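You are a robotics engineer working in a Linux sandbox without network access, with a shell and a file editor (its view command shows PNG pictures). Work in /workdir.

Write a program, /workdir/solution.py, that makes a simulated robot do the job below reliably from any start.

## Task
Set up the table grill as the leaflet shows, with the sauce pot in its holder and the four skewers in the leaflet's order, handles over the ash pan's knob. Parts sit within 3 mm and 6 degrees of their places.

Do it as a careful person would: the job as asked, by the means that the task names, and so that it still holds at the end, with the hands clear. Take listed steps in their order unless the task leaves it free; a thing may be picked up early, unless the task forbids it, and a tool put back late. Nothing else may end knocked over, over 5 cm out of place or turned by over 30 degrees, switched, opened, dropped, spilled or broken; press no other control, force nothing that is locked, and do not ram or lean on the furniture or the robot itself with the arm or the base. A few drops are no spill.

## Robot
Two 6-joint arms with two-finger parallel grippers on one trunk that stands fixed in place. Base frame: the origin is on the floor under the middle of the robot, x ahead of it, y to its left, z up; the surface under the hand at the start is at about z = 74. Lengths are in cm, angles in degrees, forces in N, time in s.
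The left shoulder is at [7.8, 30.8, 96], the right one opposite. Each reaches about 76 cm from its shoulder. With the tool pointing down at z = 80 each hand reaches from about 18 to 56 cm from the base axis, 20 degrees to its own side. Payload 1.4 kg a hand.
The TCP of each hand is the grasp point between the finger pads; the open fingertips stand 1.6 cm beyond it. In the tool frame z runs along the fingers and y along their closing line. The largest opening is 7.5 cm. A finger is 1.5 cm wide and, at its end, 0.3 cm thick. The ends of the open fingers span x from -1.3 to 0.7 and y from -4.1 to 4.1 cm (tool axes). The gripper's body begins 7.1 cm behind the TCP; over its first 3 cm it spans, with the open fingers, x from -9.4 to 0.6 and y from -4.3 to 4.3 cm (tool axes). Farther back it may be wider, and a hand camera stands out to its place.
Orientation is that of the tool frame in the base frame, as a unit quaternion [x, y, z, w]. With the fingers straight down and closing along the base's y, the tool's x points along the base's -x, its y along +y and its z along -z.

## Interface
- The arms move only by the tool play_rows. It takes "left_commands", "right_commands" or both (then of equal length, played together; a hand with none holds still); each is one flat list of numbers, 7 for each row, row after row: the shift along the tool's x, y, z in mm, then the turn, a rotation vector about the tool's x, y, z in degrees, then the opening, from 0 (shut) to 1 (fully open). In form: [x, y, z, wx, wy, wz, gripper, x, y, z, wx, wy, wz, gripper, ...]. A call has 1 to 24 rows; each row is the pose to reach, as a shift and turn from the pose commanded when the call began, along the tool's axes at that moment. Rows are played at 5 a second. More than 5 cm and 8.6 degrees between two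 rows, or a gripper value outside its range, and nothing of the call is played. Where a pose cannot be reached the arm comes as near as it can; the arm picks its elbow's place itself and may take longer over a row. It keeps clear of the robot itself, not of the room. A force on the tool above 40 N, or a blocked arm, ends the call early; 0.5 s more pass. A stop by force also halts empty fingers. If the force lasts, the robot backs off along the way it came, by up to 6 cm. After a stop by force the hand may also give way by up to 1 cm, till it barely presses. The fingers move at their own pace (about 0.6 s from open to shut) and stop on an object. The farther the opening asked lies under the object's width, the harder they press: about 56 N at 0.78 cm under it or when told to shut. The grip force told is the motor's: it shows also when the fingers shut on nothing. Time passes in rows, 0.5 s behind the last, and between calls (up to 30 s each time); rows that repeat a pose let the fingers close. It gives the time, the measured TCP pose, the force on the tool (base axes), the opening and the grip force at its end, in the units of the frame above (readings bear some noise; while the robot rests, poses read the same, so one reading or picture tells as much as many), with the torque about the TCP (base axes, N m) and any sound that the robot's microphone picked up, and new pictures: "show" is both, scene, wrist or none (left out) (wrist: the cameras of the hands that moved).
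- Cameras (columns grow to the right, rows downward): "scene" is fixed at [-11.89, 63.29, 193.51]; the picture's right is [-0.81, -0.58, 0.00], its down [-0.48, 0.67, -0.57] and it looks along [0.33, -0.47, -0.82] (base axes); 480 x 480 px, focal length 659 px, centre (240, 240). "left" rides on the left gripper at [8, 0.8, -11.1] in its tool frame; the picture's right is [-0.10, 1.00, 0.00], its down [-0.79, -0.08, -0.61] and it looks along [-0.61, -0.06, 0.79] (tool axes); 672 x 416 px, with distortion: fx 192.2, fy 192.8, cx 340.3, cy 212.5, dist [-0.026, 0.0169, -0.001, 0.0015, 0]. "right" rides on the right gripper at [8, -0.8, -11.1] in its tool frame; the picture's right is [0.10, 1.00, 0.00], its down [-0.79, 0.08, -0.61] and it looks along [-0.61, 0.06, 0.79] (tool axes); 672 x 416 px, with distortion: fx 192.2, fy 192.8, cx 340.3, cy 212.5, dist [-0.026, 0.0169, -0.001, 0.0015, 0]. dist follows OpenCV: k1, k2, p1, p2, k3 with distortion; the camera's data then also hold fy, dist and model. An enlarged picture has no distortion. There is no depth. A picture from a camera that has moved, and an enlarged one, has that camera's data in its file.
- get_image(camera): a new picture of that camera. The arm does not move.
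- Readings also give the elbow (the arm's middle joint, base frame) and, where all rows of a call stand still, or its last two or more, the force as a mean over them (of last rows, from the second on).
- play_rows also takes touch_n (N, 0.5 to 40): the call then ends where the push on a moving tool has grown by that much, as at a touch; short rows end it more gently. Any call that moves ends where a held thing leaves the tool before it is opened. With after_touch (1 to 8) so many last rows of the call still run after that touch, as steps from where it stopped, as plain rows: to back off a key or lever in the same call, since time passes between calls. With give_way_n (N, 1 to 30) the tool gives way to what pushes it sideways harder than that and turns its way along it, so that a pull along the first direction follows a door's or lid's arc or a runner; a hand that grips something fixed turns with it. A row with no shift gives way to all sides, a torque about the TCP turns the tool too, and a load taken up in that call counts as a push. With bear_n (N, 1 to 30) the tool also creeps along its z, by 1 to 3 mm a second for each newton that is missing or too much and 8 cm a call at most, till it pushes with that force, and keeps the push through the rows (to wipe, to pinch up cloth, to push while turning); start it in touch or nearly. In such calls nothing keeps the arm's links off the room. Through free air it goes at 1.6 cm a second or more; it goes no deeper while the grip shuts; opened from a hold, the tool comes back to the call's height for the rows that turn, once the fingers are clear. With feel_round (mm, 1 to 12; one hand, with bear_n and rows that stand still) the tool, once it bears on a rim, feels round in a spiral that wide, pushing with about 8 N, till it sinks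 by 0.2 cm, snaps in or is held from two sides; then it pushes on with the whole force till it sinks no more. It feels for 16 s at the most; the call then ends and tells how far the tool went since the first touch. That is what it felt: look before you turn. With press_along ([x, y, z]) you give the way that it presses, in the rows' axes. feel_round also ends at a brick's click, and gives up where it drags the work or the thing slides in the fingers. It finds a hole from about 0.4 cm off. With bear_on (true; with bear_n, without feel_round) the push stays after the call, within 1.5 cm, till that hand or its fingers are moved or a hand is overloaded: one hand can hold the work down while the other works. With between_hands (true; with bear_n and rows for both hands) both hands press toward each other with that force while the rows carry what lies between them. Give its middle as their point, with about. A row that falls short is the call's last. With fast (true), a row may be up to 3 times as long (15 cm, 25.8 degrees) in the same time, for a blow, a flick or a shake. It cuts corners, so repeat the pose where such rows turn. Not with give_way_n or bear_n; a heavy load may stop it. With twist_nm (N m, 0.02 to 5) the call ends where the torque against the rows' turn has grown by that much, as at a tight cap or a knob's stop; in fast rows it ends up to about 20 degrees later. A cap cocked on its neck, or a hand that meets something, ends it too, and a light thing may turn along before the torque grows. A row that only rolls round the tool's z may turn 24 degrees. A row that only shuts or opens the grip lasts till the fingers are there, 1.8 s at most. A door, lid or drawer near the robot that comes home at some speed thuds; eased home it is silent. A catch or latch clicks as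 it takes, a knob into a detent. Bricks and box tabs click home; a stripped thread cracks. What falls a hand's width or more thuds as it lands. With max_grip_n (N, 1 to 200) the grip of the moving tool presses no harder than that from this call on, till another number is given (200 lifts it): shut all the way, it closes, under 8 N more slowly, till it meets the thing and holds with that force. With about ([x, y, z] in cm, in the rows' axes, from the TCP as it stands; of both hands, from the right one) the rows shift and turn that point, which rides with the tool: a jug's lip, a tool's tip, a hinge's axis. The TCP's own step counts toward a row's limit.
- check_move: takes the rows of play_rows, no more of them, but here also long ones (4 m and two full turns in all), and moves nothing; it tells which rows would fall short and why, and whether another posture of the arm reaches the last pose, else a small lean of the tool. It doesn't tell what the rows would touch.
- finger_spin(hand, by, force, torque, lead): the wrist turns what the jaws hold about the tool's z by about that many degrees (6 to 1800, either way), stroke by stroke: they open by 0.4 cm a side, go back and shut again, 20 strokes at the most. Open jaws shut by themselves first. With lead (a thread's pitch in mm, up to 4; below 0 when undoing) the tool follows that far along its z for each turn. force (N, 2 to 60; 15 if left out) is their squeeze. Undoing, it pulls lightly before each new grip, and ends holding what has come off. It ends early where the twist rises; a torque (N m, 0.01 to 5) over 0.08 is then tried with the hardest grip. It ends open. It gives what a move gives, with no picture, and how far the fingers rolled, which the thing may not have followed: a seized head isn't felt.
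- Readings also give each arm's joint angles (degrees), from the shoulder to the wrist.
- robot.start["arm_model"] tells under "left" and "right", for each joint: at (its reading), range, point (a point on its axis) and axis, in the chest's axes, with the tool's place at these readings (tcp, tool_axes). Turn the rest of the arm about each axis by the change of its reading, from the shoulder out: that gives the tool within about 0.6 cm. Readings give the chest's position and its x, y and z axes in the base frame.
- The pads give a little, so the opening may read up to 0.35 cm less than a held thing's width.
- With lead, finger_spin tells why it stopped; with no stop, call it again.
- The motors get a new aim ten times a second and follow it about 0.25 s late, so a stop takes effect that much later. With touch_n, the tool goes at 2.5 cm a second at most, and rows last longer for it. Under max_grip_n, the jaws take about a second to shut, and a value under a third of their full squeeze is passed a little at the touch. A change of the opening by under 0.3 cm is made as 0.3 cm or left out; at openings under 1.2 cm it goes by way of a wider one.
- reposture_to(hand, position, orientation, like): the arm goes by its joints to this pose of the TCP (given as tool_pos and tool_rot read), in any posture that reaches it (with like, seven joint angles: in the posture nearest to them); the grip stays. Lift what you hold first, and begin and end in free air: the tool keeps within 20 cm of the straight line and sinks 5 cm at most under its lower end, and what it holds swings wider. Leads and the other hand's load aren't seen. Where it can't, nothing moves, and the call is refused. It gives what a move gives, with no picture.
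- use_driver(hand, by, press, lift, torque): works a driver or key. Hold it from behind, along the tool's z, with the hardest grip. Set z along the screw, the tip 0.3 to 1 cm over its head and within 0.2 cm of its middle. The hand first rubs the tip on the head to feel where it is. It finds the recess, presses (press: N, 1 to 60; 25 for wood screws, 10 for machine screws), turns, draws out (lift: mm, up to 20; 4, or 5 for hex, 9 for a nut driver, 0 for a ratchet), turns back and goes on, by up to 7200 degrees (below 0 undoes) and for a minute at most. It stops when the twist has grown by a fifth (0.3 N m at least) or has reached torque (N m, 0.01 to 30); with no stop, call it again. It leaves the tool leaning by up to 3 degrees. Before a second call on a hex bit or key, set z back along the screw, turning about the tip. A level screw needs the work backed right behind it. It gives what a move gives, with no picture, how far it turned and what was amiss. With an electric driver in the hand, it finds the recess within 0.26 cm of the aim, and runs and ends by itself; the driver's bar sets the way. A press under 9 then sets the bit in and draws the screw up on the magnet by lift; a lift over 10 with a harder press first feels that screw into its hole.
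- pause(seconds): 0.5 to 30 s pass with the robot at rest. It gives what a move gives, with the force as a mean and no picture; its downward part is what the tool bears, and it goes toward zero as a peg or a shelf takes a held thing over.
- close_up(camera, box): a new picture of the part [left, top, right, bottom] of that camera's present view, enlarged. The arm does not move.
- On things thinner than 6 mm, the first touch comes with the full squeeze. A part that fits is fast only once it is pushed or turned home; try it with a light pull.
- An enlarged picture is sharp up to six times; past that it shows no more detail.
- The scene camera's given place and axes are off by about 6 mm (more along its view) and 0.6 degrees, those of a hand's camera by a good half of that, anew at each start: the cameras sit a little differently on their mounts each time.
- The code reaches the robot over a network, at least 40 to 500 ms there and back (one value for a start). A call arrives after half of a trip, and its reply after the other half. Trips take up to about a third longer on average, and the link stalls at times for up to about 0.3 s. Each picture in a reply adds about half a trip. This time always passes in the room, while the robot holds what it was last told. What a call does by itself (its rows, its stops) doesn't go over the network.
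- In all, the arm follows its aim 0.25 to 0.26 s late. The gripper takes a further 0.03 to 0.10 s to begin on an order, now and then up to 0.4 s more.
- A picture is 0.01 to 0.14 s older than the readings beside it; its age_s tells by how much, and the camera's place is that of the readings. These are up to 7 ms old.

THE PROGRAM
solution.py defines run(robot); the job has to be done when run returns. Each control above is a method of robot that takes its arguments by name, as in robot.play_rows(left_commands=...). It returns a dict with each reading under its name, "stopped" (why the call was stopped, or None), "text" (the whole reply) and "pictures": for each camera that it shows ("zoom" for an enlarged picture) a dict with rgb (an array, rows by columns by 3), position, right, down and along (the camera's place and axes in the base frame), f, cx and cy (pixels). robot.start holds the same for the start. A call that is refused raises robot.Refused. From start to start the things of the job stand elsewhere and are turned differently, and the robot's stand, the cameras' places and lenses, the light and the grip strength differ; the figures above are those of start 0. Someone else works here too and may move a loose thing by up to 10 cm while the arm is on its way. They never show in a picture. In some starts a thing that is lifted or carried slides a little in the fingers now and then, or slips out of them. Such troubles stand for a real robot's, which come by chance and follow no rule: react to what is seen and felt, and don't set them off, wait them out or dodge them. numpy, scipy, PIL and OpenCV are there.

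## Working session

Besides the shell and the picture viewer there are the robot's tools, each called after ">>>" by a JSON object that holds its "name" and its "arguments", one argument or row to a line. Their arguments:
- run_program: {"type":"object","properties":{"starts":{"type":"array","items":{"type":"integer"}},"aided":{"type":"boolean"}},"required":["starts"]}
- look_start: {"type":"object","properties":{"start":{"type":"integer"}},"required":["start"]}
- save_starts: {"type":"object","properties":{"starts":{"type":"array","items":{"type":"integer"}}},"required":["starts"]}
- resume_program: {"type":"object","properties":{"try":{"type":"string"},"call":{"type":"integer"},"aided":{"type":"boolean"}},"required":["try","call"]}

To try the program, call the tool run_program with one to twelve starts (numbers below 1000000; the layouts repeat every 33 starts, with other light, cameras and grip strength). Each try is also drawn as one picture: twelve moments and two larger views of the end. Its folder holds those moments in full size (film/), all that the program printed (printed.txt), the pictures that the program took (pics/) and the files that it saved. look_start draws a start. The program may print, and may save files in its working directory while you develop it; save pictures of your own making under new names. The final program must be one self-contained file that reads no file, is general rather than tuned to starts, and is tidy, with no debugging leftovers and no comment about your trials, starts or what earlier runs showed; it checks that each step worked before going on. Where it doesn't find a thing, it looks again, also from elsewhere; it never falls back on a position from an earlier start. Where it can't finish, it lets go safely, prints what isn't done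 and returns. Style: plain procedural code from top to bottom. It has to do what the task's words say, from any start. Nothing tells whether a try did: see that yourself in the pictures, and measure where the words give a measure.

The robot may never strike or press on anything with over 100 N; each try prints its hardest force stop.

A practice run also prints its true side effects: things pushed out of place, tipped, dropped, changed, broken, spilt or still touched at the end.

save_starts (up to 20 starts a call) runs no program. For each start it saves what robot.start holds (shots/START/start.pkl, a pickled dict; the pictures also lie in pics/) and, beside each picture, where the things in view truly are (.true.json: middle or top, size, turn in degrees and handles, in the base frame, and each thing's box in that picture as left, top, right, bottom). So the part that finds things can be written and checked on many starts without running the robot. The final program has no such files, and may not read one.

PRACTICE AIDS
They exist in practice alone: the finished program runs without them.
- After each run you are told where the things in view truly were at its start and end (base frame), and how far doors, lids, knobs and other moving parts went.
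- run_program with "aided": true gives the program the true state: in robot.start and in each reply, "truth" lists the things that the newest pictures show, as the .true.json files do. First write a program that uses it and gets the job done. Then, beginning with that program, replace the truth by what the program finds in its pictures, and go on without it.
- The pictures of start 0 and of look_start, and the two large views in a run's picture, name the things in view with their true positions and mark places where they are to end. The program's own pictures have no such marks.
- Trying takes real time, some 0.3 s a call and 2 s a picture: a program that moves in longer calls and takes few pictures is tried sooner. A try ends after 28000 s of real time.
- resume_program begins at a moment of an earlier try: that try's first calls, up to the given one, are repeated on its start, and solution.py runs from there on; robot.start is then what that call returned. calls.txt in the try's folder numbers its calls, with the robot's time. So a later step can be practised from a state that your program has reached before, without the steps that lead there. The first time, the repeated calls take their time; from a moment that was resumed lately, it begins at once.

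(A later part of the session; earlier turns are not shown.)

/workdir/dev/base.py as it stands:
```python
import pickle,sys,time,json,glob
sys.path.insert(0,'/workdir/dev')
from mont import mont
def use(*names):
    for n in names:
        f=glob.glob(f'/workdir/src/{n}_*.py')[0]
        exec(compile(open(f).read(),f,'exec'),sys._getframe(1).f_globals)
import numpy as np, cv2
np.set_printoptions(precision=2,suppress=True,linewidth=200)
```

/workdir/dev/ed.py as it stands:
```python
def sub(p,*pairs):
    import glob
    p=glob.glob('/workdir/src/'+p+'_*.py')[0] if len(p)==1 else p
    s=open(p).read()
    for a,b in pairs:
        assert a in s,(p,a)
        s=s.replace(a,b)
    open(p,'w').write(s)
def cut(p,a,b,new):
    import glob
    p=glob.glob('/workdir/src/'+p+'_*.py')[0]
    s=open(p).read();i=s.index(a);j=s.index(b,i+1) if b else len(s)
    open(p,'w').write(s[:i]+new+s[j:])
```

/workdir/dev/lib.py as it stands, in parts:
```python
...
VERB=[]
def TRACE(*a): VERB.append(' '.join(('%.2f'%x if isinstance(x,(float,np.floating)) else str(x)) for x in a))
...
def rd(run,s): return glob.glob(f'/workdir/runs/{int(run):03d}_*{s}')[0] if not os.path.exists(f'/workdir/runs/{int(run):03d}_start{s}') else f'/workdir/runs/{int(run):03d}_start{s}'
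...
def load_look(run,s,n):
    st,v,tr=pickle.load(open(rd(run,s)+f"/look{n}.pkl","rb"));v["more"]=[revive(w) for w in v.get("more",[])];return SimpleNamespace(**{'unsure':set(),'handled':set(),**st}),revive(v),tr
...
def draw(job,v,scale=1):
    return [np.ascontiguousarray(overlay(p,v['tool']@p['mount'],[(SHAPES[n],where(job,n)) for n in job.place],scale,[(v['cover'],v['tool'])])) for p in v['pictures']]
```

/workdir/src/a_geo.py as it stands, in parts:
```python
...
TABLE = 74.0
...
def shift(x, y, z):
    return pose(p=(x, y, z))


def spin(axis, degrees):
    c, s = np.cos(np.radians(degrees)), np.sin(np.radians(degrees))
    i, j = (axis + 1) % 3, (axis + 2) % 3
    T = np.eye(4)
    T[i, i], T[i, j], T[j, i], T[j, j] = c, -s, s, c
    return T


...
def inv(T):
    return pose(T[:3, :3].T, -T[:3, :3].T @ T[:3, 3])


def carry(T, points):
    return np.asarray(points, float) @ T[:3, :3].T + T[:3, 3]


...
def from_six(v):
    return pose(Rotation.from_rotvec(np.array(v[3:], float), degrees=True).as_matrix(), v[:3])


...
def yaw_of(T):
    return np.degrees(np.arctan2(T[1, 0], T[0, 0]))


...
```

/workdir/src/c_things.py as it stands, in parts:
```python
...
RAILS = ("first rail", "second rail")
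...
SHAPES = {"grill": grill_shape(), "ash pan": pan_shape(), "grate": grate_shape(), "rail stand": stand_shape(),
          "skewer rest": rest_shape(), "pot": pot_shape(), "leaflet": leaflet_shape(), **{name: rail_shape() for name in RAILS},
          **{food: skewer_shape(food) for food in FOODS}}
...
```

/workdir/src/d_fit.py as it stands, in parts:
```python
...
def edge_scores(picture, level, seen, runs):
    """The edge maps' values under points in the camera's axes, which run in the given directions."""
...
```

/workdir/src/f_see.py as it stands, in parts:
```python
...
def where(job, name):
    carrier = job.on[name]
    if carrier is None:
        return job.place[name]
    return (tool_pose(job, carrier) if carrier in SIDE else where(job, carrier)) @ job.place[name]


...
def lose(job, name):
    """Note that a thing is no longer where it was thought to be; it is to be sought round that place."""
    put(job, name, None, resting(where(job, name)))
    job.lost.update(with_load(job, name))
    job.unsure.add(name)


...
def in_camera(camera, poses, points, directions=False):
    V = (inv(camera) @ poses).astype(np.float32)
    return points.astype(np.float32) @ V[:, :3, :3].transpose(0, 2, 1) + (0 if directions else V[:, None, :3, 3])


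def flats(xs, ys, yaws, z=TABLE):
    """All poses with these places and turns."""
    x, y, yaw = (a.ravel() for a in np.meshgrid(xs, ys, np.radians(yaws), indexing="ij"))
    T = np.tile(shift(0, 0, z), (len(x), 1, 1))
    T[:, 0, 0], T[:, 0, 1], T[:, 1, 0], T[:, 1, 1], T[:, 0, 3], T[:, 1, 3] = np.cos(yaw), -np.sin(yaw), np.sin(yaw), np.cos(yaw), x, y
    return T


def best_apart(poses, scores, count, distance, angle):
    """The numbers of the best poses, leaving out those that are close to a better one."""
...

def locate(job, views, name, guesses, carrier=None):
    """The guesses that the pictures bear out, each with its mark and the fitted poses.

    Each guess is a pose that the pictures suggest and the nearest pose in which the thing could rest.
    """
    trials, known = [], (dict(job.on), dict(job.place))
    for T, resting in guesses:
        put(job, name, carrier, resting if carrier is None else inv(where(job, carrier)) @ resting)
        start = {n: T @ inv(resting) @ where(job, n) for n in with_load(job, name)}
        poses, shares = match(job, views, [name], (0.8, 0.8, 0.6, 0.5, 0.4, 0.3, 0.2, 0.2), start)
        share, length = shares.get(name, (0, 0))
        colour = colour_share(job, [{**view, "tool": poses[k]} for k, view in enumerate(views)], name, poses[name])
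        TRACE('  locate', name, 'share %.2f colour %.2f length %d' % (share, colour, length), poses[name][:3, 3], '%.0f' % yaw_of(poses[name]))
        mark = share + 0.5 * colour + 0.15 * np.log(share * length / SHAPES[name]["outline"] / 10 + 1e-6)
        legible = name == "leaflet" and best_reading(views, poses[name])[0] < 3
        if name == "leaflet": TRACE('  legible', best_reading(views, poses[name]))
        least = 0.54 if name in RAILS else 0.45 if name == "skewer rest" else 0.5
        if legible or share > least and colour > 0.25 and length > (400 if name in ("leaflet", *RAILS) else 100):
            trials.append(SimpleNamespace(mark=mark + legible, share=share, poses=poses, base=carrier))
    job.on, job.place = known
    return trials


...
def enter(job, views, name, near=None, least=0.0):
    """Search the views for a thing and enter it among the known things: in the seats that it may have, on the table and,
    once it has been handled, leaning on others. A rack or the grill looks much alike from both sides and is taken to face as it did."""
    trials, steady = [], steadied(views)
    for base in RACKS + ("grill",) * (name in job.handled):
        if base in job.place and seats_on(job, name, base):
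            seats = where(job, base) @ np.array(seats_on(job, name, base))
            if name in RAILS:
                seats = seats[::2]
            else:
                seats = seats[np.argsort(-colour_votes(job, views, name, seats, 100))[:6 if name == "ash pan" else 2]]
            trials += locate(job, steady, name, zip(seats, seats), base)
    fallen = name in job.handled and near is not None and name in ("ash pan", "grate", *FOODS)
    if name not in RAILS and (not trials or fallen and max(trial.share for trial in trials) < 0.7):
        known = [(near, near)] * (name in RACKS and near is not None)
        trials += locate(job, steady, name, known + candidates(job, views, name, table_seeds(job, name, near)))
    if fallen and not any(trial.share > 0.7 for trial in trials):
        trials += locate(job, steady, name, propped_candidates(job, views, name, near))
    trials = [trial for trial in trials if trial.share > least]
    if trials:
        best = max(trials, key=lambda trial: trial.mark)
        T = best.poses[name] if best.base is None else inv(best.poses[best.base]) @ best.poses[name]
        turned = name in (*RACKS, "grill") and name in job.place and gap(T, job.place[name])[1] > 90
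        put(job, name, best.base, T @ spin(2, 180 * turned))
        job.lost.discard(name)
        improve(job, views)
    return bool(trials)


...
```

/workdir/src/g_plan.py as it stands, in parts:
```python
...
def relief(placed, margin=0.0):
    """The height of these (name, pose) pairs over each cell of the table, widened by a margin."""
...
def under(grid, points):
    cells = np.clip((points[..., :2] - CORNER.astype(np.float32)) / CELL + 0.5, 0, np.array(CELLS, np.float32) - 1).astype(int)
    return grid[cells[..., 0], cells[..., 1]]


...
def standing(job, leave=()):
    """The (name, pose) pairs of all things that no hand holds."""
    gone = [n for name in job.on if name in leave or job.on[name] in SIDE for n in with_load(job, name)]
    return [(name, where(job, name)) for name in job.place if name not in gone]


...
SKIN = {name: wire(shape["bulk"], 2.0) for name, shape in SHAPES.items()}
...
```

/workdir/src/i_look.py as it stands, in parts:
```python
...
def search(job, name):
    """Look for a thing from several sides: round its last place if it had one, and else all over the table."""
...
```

```bash
cd /workdir && cat > /tmp/m43.txt <<'EOF'
324|44.7 -14.4 78.6 -39|41.1 -14.3 76.8 -39|42.4 -12.6 80.2 -39|39.2 -16.3 84.0 -39|45.4 -8.6 84.0 -39|34.5 -10.6 85.7 -39|38.2 -13.6 85.7 -39|42.0 -16.6 85.7 -39|45.8 -19.7 85.7 -39|54.9 -22.5 81.2 -141
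325|44.2 -5.0 78.6 -51|40.6 -4.0 76.8 -51|42.3 -2.6 80.2 -51|46.2 0.5 84.0 -51|38.4 -5.7 84.0 -51|35.0 0.7 85.7 -51|38.1 -2.9 85.7 -51|41.1 -6.7 85.7 -51|44.1 -10.4 85.7 -51|52.4 -15.1 81.2 -109
326|45.3 -15.2 78.6 -55|41.9 -14.1 76.8 -55|43.7 -12.7 80.2 125|39.4 -15.5 84.0 -55|47.7 -9.9 84.0 -56|36.7 -8.8 85.7 -55|39.4 -12.7 85.7 -55|42.1 -16.6 85.7 -55|44.8 -20.6 85.7 -56|52.7 -26.0 81.2 92
327|40.1 -10.6 78.6 -32|36.6 -10.8 76.8 -32|37.6 -8.8 80.2 147|34.8 -13.1 84.0 -33|40.2 -4.7 84.0 -32|29.7 -7.9 85.7 -32|33.7 -10.5 85.7 -32|37.6 -13.1 85.7 -32|41.8 -15.7 85.7 -32|51.1 -17.5 81.2 -107
328|46.0 -13.8 78.6 -71|42.9 -11.5 76.8 -71|45.1 -10.9 80.2 109|49.8 -9.3 84.0 -71|40.3 -12.5 84.0 -72|39.5 -5.2 85.7 -71|41.1 -9.7 85.7 -71|42.5 -14.2 85.7 -71|43.9 -18.8 85.7 -71|50.2 -25.9 81.2 -113
329|47.2 -13.9 78.6 -71|44.2 -11.8 76.8 -71|46.3 -11.1 80.2 109|41.6 -12.7 84.0 -71|50.9 -9.4 84.0 -71|40.6 -5.4 85.7 -71|42.2 -9.8 85.7 -71|43.7 -14.4 85.7 -71|45.1 -19.0 85.7 -71|51.5 -26.1 81.2 -22
330|46.6 -13.2 78.6 -69|43.4 -10.9 76.8 -69|45.5 -10.4 80.2 -69|50.3 -8.6 84.0 -69|40.8 -12.2 84.0 -69|39.7 -4.8 85.7 -69|41.4 -9.3 85.7 -70|43.0 -13.9 85.7 -70|44.8 -18.3 85.7 -70|51.2 -25.4 81.2 30
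331|49.8 -16.0 78.6 -76|46.9 -13.4 76.8 -76|49.0 -13.0 80.2 -75|53.9 -11.9 84.0 -76|44.2 -14.3 84.0 -76|43.8 -7.0 85.7 -76|45.1 -11.6 85.7 -76|46.2 -16.3 85.7 -76|47.5 -20.9 85.7 -76|53.2 -28.5 81.2 -150
332|46.9 -17.9 78.6 -77|44.1 -15.2 76.8 -77|46.3 -14.9 80.2 103|41.4 -16.1 84.0 -77|51.1 -13.8 84.0 -77|41.2 -8.8 85.7 -77|42.3 -13.4 85.7 -77|43.5 -18.0 85.7 -77|44.5 -22.7 85.7 -77|49.8 -30.5 81.2 -149
333|45.5 -9.9 78.6 -60|42.1 -8.5 76.8 -60|43.9 -7.3 80.2 -60|39.6 -9.8 84.0 -60|48.2 -4.8 84.0 -60|37.3 -2.7 85.7 -59|39.7 -6.9 85.7 -60|42.2 -11.0 85.7 -60|44.5 -15.2 85.7 -60|52.1 -21.0 81.2 101
334|48.0 -21.7 78.6 -62|44.7 -20.2 76.8 -62|46.5 -19.0 80.2 -62|42.1 -21.4 84.0 -62|50.8 -16.6 84.0 -62|39.9 -14.3 85.7 -61|42.3 -18.5 85.7 -62|44.6 -22.7 85.7 -62|46.8 -27.0 85.7 -62|54.1 -33.1 81.2 -125
335|48.9 -11.7 78.6 -73|45.9 -9.3 76.8 -73|47.9 -8.7 80.2 107|43.0 -10.3 84.0 -73|52.6 -7.4 84.0 -73|42.6 -2.9 85.8 -73|43.8 -7.5 85.8 -73|45.4 -12.0 85.8 -73|46.8 -16.6 85.8 107|52.9 -24.1 81.2 -154
EOF
python3 dev/measure.py /tmp/m43.txt; cat dev/measure.py; cmp solution.py runs/043_start324/solution.py && echo same
```

```text
324 pan 0.18 grate 0.13 rail 0.10 rail 0.05 saus 0.10 maize 0.13 pepper 0.10 cheese 0.04 pot 0.09 | worst 0.18 cm, 0 deg
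325 pan 0.01 grate 0.04 rail 0.05 rail 0.09 saus 0.10 maize 0.06 pepper 0.04 cheese 0.05 pot 0.06 | worst 0.10 cm, 0 deg
326 pan 0.22 grate 0.13 rail 0.06 rail 0.05 saus 0.11 maize 0.06 pepper 0.04 cheese 0.04 pot 0.14 | worst 0.22 cm, 1 deg
327 pan 0.23 grate 0.18 rail 0.09 rail 0.05 saus 0.15 maize 0.10 pepper 0.12 cheese 0.07 pot 0.10 | worst 0.23 cm, 1 deg
328 pan 0.13 grate 0.07 rail 0.03 rail 0.01 saus 0.05 maize 0.11 pepper 0.09 cheese 0.15 pot 0.20 | worst 0.20 cm, 1 deg
329 pan 0.08 grate 0.13 rail 0.13 rail 0.03 saus 0.07 maize 0.09 pepper 0.04 cheese 0.21 pot 0.07 | worst 0.21 cm, 0 deg
330 pan 0.23 grate 0.06 rail 0.10 rail 0.10 saus 0.07 maize 0.06 pepper 0.17 cheese 0.05 pot 0.09 | worst 0.23 cm, 1 deg
331 pan 0.19 grate 0.06 rail 0.11 rail 0.00 saus 0.11 maize 0.03 pepper 0.12 cheese 0.04 pot 0.16 | worst 0.19 cm, 1 deg
332 pan 0.21 grate 0.09 rail 0.07 rail 0.01 saus 0.12 maize 0.05 pepper 0.12 cheese 0.05 pot 0.02 | worst 0.21 cm, 0 deg
333 pan 0.14 grate 0.06 rail 0.04 rail 0.09 saus 0.12 maize 0.09 pepper 0.09 cheese 0.13 pot 0.08 | worst 0.14 cm, 1 deg
334 pan 0.16 grate 0.05 rail 0.05 rail 0.14 saus 0.18 maize 0.09 pepper 0.10 cheese 0.15 pot 0.08 | worst 0.18 cm, 1 deg
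335 pan 0.14 grate 0.12 rail 0.21 rail 0.19 saus 0.12 maize 0.19 pepper 0.14 cheese 0.13 pot 0.12 | worst 0.21 cm, 0 deg
# measure.py FILE: each line "start | grill x y z turn | pan | grate | rail | rail | sausage | maize | pepper | cheese | pot" from the printed end truth
import sys,numpy as np
N=['pan','grate','rail','rail','saus','maize','pepper','cheese','pot']
for l in open(sys.argv[1]):
    if not l.strip(): continue
    c=l.split('|'); v=[np.array(x.split(),float) for x in c[1:]]; g=v[0]
    def errs(a):
        cs,sn=np.cos(np.radians(a)),np.sin(np.radians(a)); o=[]
        for k,p in enumerate(v[1:]):
            d=p[:2]-g[:2]; q=np.array([cs*d[0]+sn*d[1]+3.05,-sn*d[0]+cs*d[1],p[2]-74])
            s=[(0,-2.15,2.8),(0,0,6.2),(0,5*np.sign(q[1]),10),(0,5*np.sign(q[1]),10),(-7.2,-3.45,11.73),(-2.4,-3.45,11.73),(2.4,-3.45,11.73),(7.2,-3.45,11.73),(16,0,7.2)][k]
            o.append(np.linalg.norm(q-s))
        return np.array(o)
    a=min(g[3]+np.linspace(-.5,.5,11),key=lambda a:(errs(a)**2).sum()); e=errs(a)
    t=[abs((p[3]-g[3]+90)%180-90) for p in v[1:9]]
    print(c[0],' '.join('%s %.2f%s'%(n,x,'!!' if x>0.3 else '') for n,x in zip(N,e)),'| worst %.2f cm, %d deg'%(e.max(),max(t)))
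same
```

```bash
cd /workdir && python3 - <<'EOF'
from PIL import Image, ImageDraw
W=Image.new('RGB',(1600,1200))
for k,s in enumerate(range(324,336)):
    im=Image.open(f'runs/043_start{s}/film.png').convert('RGB').crop((120,600,520,1000))
    ImageDraw.Draw(im).text((4,4),str(s),fill=(255,255,255))
    W.paste(im,(k%4*400,k//4*400))
W.save('view/end43.png')
EOF
```

```text
(no output)
```

View /workdir/view/end43.png

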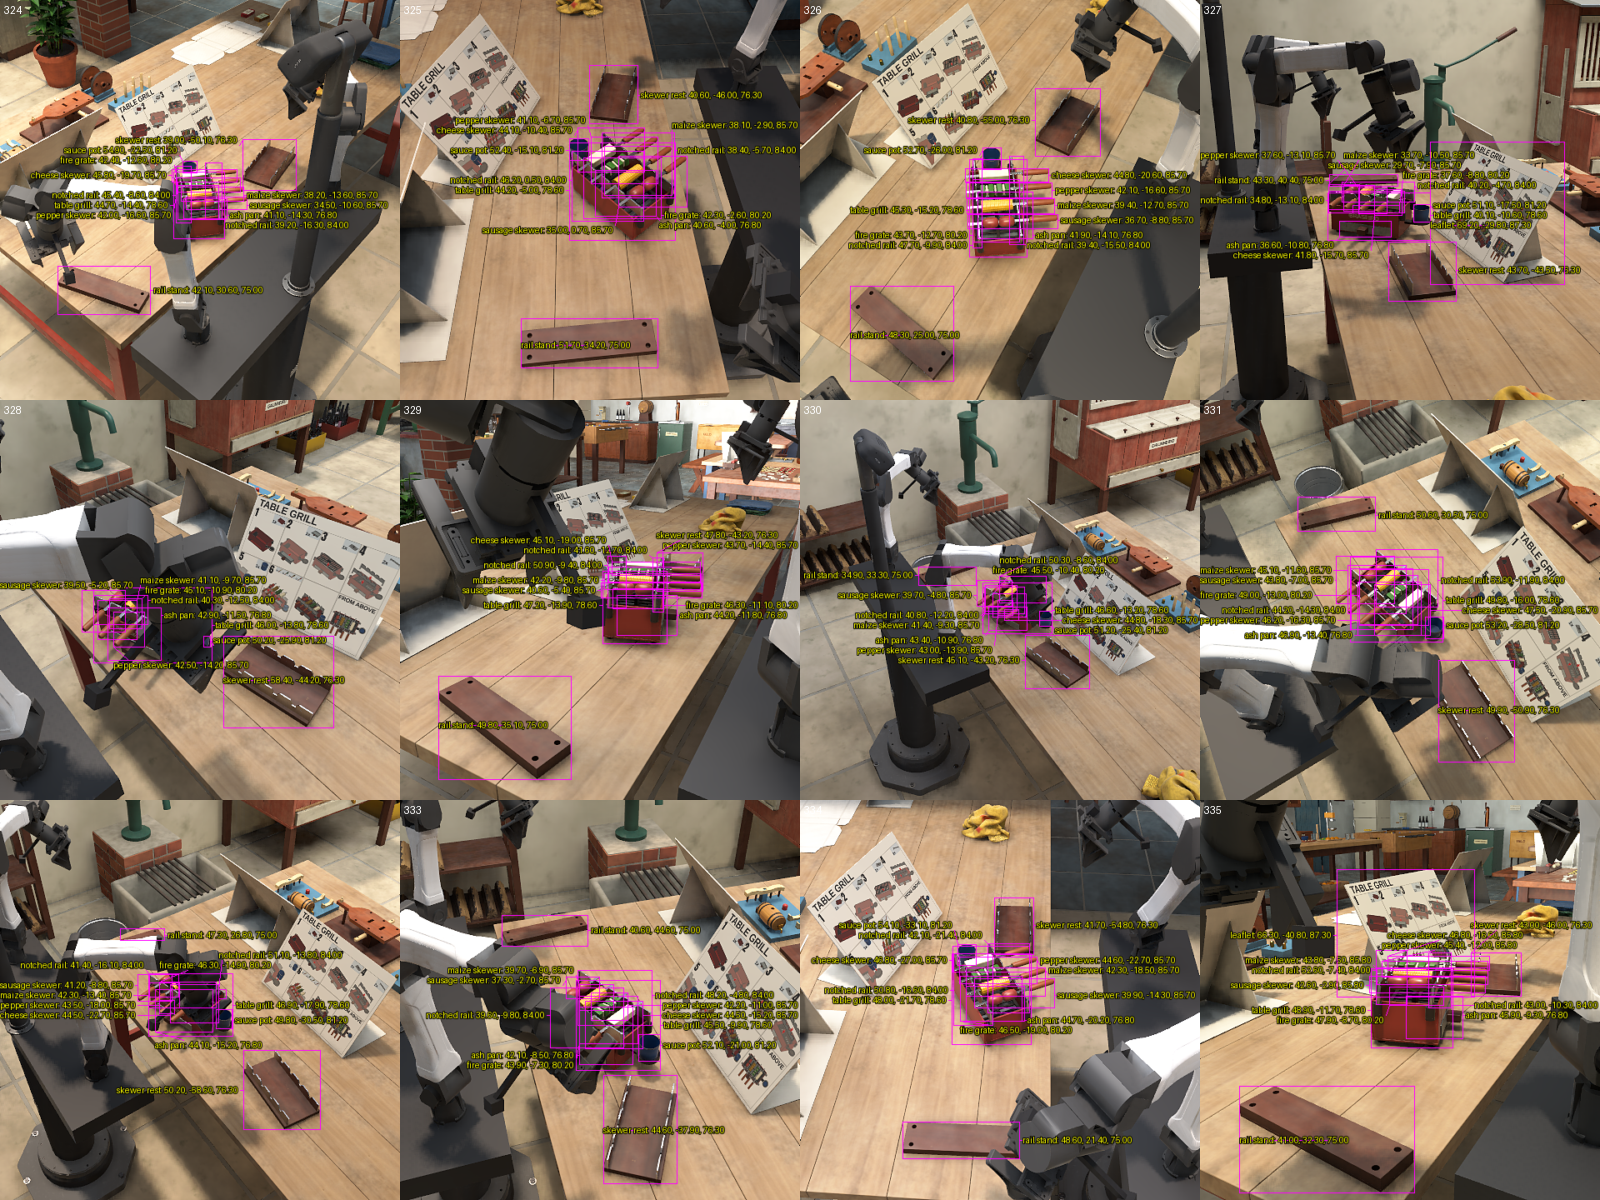

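```bash
cd /workdir && cat dev/lib.py dev/mkres.py dev/py dev/build.py; cat src/a_geo.py | grep -A3 -E "^def (flat|yaw_of|gap|blend)"; grep -n "slipped" -A12 runs/037_start241/trace.txt | grep -v reach | cut -c1-150 | head -16; ls runs/042_start314/pics | awk -F_ '$1>=250 && $1<=300' | grep png | tr '\n' ' '
```

```text
from base import *
import glob as _g
for _f in sorted(_g.glob('/workdir/src/*.py')): exec(compile(open(_f).read(),_f,'exec'))
from mot1 import true_poses,overlay,start_truth
VERB=[]
def TRACE(*a): VERB.append(' '.join(('%.2f'%x if isinstance(x,(float,np.floating)) else str(x)) for x in a))
def TRACE_LOOK(*a): pass
def TRACE_SAVE(*a): pass
def TRACE_STATE(*a): pass
def revive(v):
    for p in v['pictures']:
        if p['rgb'].ndim<3: p['rgb']=cv2.imdecode(p['rgb'],1)
        t=p['rgb'].astype(np.float32);p['tones']=[cv2.GaussianBlur(t,(0,0),s) for s in (0.8,1.6,3.2)]
    return v
def rd(run,s): return glob.glob(f'/workdir/runs/{int(run):03d}_*{s}')[0] if not os.path.exists(f'/workdir/runs/{int(run):03d}_start{s}') else f'/workdir/runs/{int(run):03d}_start{s}'
import os
def load_look(run,s,n):
    st,v,tr=pickle.load(open(rd(run,s)+f"/look{n}.pkl","rb"));v["more"]=[revive(w) for w in v.get("more",[])];return SimpleNamespace(**{'unsure':set(),'handled':set(),**st}),revive(v),tr
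def load_views(run,s,tag='survey'):
    st,vs,tr=pickle.load(open(rd(run,s)+f'/{tag}.pkl','rb'));return SimpleNamespace(**{'unsure':set(),'handled':set(),**st}),[[revive(v) for v in x] for x in vs]
def draw(job,v,scale=1):
    return [np.ascontiguousarray(overlay(p,v['tool']@p['mount'],[(SHAPES[n],where(job,n)) for n in job.place],scale,[(v['cover'],v['tool'])])) for p in v['pictures']]
import sys,pickle
run,s,n=sys.argv[1:4]
import glob
d=glob.glob(f'/workdir/runs/{int(run):03d}_*{s}')[0]
st=pickle.load(open(f'{d}/{n}.pkl','rb'))
st=st[0] if isinstance(st,tuple) else st
pickle.dump(st,open('/workdir/dev/resume.pkl','wb'));print(st['reply']['t'])
#!/bin/bash
cd /workdir/dev; OMP_NUM_THREADS=1 PYTHONPATH=/workdir/dev:$PYTHONPATH exec python3 "$@"
import glob,sys,re
final='final' in sys.argv
parts=[open(f).read().strip('\n') for f in sorted(glob.glob('/workdir/src/*.py'))]
extra=[a for a in sys.argv[1:] if a.endswith('.py')]
s='\n\n\n'.join(parts)+'\n'
if final: s=''.join(l for l in s.splitlines(True) if 'TRACE' not in l)
else: s+='\n\n'+open('/workdir/dev/trace.py').read()+''.join('\n'+open(f).read() for f in extra)
s=re.sub(r'\n{4,}','\n\n\n',s)
compile(s,'s','exec');open('/workdir/solution.py','w').write(s);print(len(s.splitlines()),'lines')
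def flat(x, y, yaw, z=TABLE):
    return shift(x, y, z) @ spin(2, yaw)


--
def gap(A, B):
    """Distance and angle between two poses."""
    v = to_six(inv(A) @ B)
    return np.linalg.norm(v[:3]), np.linalg.norm(v[3:])
--
def yaw_of(T):
    return np.degrees(np.arctan2(T[1, 0], T[0, 0]))


--
def blend(A, B, t):
    return A @ from_six(to_six(inv(A) @ B) * t)


339:[462 1046 1427] TROUBLE the second rail has slipped out of the fingers 
340-[464 1053 1431] STATE second rail
341-[470 1064 1443]   register 0 0.78 [-0.52  0.08 -0.69 -0.49  0.14 -0.33]
342-[470 1064 1443]   locate second rail share 0.45 colour 0.50 length 1391 [55.63 23.03 74.36] 0
343-[470 1064 1443]   locate second rail share 0.48 colour 0.50 length 1534 [55.52 29.83 74.43] 1
344-[470 1064 1443]   locate second rail share 0.41 colour 0.50 length 876 [ 52.71 -13.8   80.76] -63
345-[475 1072 1451]   register 5 0.68 [ 0.09 -0.19  0.01 -0.19 -0.   -0.31]
346-[475 1072 1451]   locate second rail share 0.56 colour 0.50 length 1279 [55.79 23.01 74.39] 1
347-[475 1072 1451]   locate second rail share 0.50 colour 0.50 length 1610 [55.87 29.68 74.53] 1
348-[475 1072 1451]   locate second rail share 0.00 colour 0.50 length 0 [ 52.27 -14.19  80.91] -63
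349-[475 1072 1451] STATE second rail
350-[475 1072 1451] bring second rail 6.67 left 5 True
351-[480 1086 1462]   register 3 0.58 [-0.24 -0.16  0.24  0.01 -0.56  0.85]
250_zoom.png 251_zoom.png 253_left.png 254_zoom.png 255_zoom.png 258_left.png 259_zoom.png 260_zoom.png 265_left.png 266_zoom.png 267_zoom.png 272_left.png 273_zoom.png 274_zoom.png 278_left.png 279_zoom.png 281_left.png 282_zoom.png 286_left.png 287_zoom.png 296_left.png 297_zoom.png 298_zoom.png 
```

```bash
cd /workdir && cat > /tmp/v.py <<'EOF'
from lib import *
ims=[]
for run,s,pat in ((42,314,'first'),(37,241,'secon')):
    L=open(rd(run,s)+'/trace.txt').read().split('slipped')[1]
    import re
    n=int(re.search(r'look (\d+) \w+ corr[^\n]*\*'+pat,L).group(1))
    job,v,tr=load_look(run,s,n);print(run,s,n,[(t['name'],t['centre'],t.get('tilt'),t.get('turn')) for t in tr if 'rail' in t['name']], [len(w['pictures']) for w in [v]+v['more']])
    print([t for t in tr if 'rail' in t['name']][0])
    ims.append(np.hstack([cv2.resize(p['rgb'],(672,416)) for p in v['pictures']]))
Image.fromarray(np.vstack(ims)).save('/workdir/view/a.png')
EOF
dev/py /tmp/v.py; sed -n 1,80p src/b_shape.py | grep -A32 "^def make_shape"
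```

```text
42 314 41 [('notched rail', [46.6, 42.8, 77.4], 0, None), ('notched rail', [49.2, 32.2, 74.4], 90, None), ('rail stand', [47.1, 40.7, 75.0], 0, None)] [2]
{'name': 'notched rail', 'centre': [46.6, 42.8, 77.4], 'size': [24.4, 0.8, 6.0], 'yaw': 13.0, 'tilt': 0, 'foot_top_z': [74.4, 80.4]}
37 241 76 [('notched rail', [52.7, 25.7, 76.4], 90, None), ('notched rail', [43.4, -19.0, 84.0], 0, None), ('rail stand', [53.7, 26.2, 75.0], 0, None)] [2]
{'name': 'notched rail', 'centre': [52.7, 25.7, 76.4], 'size': [24.4, 0.8, 6.0], 'yaw': 1.0, 'tilt': 90, 'foot_top_z': [76.0, 76.8]}
def make_shape(parts, rings=(), step=0.35):
    """parts: (colour, solid) pairs; rings: solids of which only the top outline shows, like the mouth of a hole."""
    shape = hull([solid for _, solid in parts])
    rows = []
    for colour, solid in list(parts) + [("", r) for r in rings]:
        normals, n = faces_of(solid)[:, :3], solid.shape[1]
        for i in range(n):
            j = (i + 1) % n
            edges = [(solid[1, i], solid[1, j], normals[i], normals[n + 1])]
            if colour:
                edges += [(solid[0, i], solid[0, j], normals[i], normals[n]),
                          (solid[0, j], solid[1, j], normals[i], normals[j])]
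            for a, b, n1, n2 in edges:
                length = np.linalg.norm(b - a)
                count = int(np.ceil(length / step - 1e-6))
                for t in (np.arange(count) + 0.5) / count:
                    rows.append(np.r_[a + (b - a) * t, unit(b - a), n1 if colour else n2, n2, length / count,
                                      not colour or n1 @ n2 < 0.8])
    rows = np.array(rows)
    p, n1, n2 = rows[:, :3], rows[:, 6:9], rows[:, 9:12]
    along1, along2 = unit(n2 - n1 * np.sum(n1 * n2, 1)[:, None]), unit(n1 - n2 * np.sum(n1 * n2, 1)[:, None])
    buried = depth_outside(shape, p + 0.03 * unit(n1 + n2)) < 0
    covered1 = depth_outside(shape, p + 0.03 * (n1 - along1)) < 0
    covered2 = depth_outside(shape, p + 0.03 * (n2 - along2)) < 0
    rows[covered1, 6:9], rows[covered2, 9:12] = n2[covered1], n1[covered2]
    rows = rows[np.where(buried, covered1 != covered2, ~(covered1 | covered2))]
    shape.update(points=rows[:, :3], runs=rows[:, 3:6], n1=rows[:, 6:9], n2=rows[:, 9:12], lengths=rows[:, 12],
                 sharp=rows[:, 13] > 0, parts=parts, bulk=[solid for _, solid in parts],
                 outline=rows[:, 12] @ np.maximum(rows[:, 13], 0.15) / 2)
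    return shape

Traceback (most recent call last):
  File "/tmp/v.py", line 10, in <module>
    Image.fromarray(np.vstack(ims)).save('/workdir/view/a.png')
    ^^^^^
NameError: name 'Image' is not defined
```

View /workdir/view/a.png

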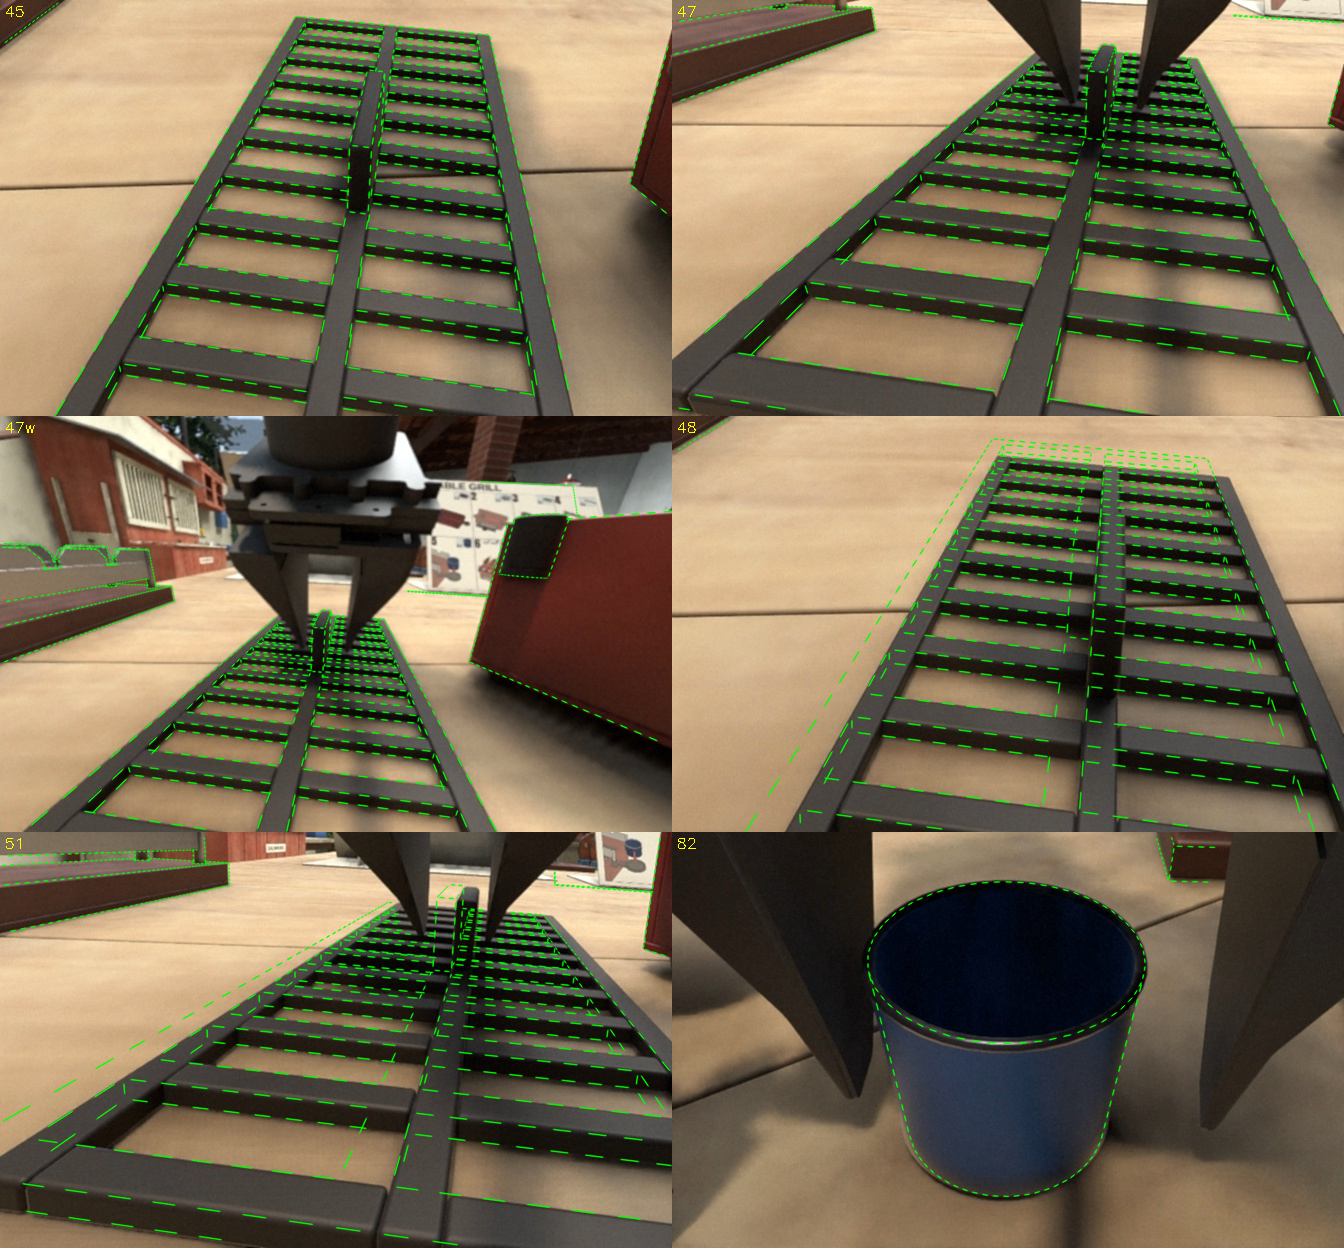

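```bash
cd /workdir && cat > /tmp/e.py <<'EOF'
from ed import *
sub('f',('''def locate(job, views, name, guesses, carrier=None):''','''def face_votes(views, name, poses, level, stride):
    """For poses of a rail that lies on its side, how well the outline of its upper face meets the pictures' edges."""
    shape, votes = SHAPES[name], np.zeros(len(poses))
    points, runs = (shape[key][shape["sharp"] & (np.abs(shape["points"][:, 1] - 0.15) < 0.01)][::stride] for key in ("points", "runs"))
    for view, i in itertools.product(views, range(0, len(poses), 20000)):
        camera, some = view["tool"] @ view["pictures"][0]["mount"], poses[i:i + 20000]
        seen, along = in_camera(camera, some, points), in_camera(camera, some, runs, True)
        votes[i:i + 20000] += sum(edge_scores(picture, level, seen, along).mean(1) for picture in view["pictures"])
    return votes


def toppled_candidates(job, views, name, near):
    """The likeliest poses near a place for a rail that lies flat or leans on something. It mirrors all colours, so its edges must tell."""
    steps, lying = np.arange(-14, 14.1, 0.7), [spin(0, 90 + a) @ shift(0, 0, -3) for a in (0, -15, 15, -32, 32)]
    spots = flats(near[0, 3] + steps, near[1, 3] + steps, yaw_of(near) + np.r_[-40:41:5, 140:221:5])
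    heights, seeds = relief(standing(job, [name, *job.lost])), []
    for k, lean in enumerate(lying):
        points = in_camera(np.eye(4), spots @ lean, SKIN[name][::2])
        ground = under(heights, points)
        lift = (ground - points[..., 2]).max(1)
        propped = np.any((ground > TABLE + 0.1) & (points[..., 2] + lift[:, None] < ground + 0.7), 1)
        seeds.append((spots @ lean + np.multiply.outer(lift, shift(0, 0, 1) - np.eye(4)))[propped | (k == 0)])
    seeds = np.concatenate(seeds)
    seeds = seeds[np.argsort(-face_votes(views, name, seeds, 2, 3))[:5000]]
    rng, middle, found = np.random.default_rng(0), shift(*SHAPES[name]["middle"]), []
    for T in seeds[best_apart(seeds, face_votes(views, name, seeds, 2, 1), 24, 1.5, 10)]:
        for size, level in ((0.4, 2), (0.3, 1), (0.2, 1), (0.1, 1)):
            steps = rng.normal(0, size, (200, 6)) * [1.5, 0.5, 1, 8, 4, 2] * (np.arange(200) > 0)[:, None]
            poses = T @ middle @ np.array([from_six(step) for step in steps]) @ inv(middle)
            votes = face_votes(views, name, poses, level, 1)
            T = poses[votes.argmax()]
        found.append((votes.max(), T))
    TRACE('  toppled', np.array(sorted(-v for v, _ in found)))
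    return [(T, T) for _, T in sorted(found, key=lambda trial: -trial[0])[:4]]


def locate(job, views, name, guesses, carrier=None):'''),
('''    trials = [trial for trial in trials if trial.share > least]
''','''    if name in RAILS and name in job.handled and near is not None and not any(trial.share > 0.72 for trial in trials):
        trials += locate(job, steady, name, toppled_candidates(job, views, name, near))
    trials = [trial for trial in trials if trial.share > least]
'''))
EOF
dev/py /tmp/e.py; cat > /tmp/v.py <<'EOF'
from lib import *
import re,time
ims=[]
for run,s,pat,name in ((42,314,'first','first rail'),(37,241,'secon','second rail')):
    L=open(rd(run,s)+'/trace.txt').read().split('slipped')[1]
    n=int(re.search(r'look (\d+) \w+ corr[^\n]*\*'+pat,L).group(1))
    job,v,tr=load_look(run,s,n);job.handled.add(name);lose(job,name);del VERB[:];t=time.time()
    print(enter(job,[v],name,where(job,name)),time.time()-t,carry(where(job,name),SHAPES[name]['middle']),[t['centre'] for t in tr if 'notched' in t['name']])
    for x in VERB: print(x[:200])
    ims.append(np.hstack([cv2.resize(p,(672,416)) for p in draw(job,v)]))
cv2.imwrite('/workdir/view/a.png',np.vstack(ims)[...,::-1])
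EOF
dev/py /tmp/v.py
```

```text
True 2.423534393310547 [49.62 32.46 74.26] [[46.6, 42.8, 77.4], [49.2, 32.2, 74.4]]
  locate first rail share 0.57 colour 0.50 length 1614 [48.77 37.56 74.44] 12
  locate first rail share 0.00 colour 0.50 length 0 [40.5  -0.59 80.96] -59
  locate first rail share 0.00 colour 0.50 length 0 [49.06  4.59 80.95] -59
  toppled [-1.21 -1.07 -0.94 -0.87 -0.86 -0.85 -0.84 -0.81 -0.8  -0.77 -0.76 -0.74 -0.68 -0.67 -0.65 -0.64 -0.64 -0.63 -0.62 -0.59 -0.59 -0.57 -0.57 -0.56]
  locate first rail share 0.84 colour 0.50 length 2197 [50.07 29.45 74.15] -172
  locate first rail share 0.57 colour 0.50 length 2520 [54.67 30.11 74.25] -172
  locate first rail share 0.77 colour 0.50 length 1709 [45.43 28.79 74.55] -172
  locate first rail share 0.58 colour 0.50 length 892 [50.99 41.64 79.07] -167
True 2.2934606075286865 [53.75 26.03 76.61] [[52.7, 25.7, 76.4], [43.4, -19.0, 84.0]]
  locate second rail share 0.23 colour 0.50 length 2219 [54.75 23.75 74.4 ] -3
  locate second rail share 0.24 colour 0.50 length 2293 [55.48 29.16 74.62] 4
  locate second rail share 0.00 colour 0.50 length 0 [ 52.27 -14.19  80.91] -63
  toppled [-1.19 -1.17 -1.15 -1.13 -1.1  -0.91 -0.89 -0.88 -0.87 -0.85 -0.85 -0.85 -0.85 -0.84 -0.83 -0.83 -0.83 -0.83 -0.82 -0.82 -0.82 -0.81 -0.8  -0.75]
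  locate second rail share 0.85 colour 0.50 length 1778 [53.78 29.01 75.91] 0
  locate second rail share 0.64 colour 0.50 length 1858 [58.31 29.01 75.53] -0
  locate second rail share 0.87 colour 0.50 length 2173 [53.82 28.99 77.14] -0
  locate second rail share 0.57 colour 0.50 length 2462 [58.51 29.03 76.86] 0
```

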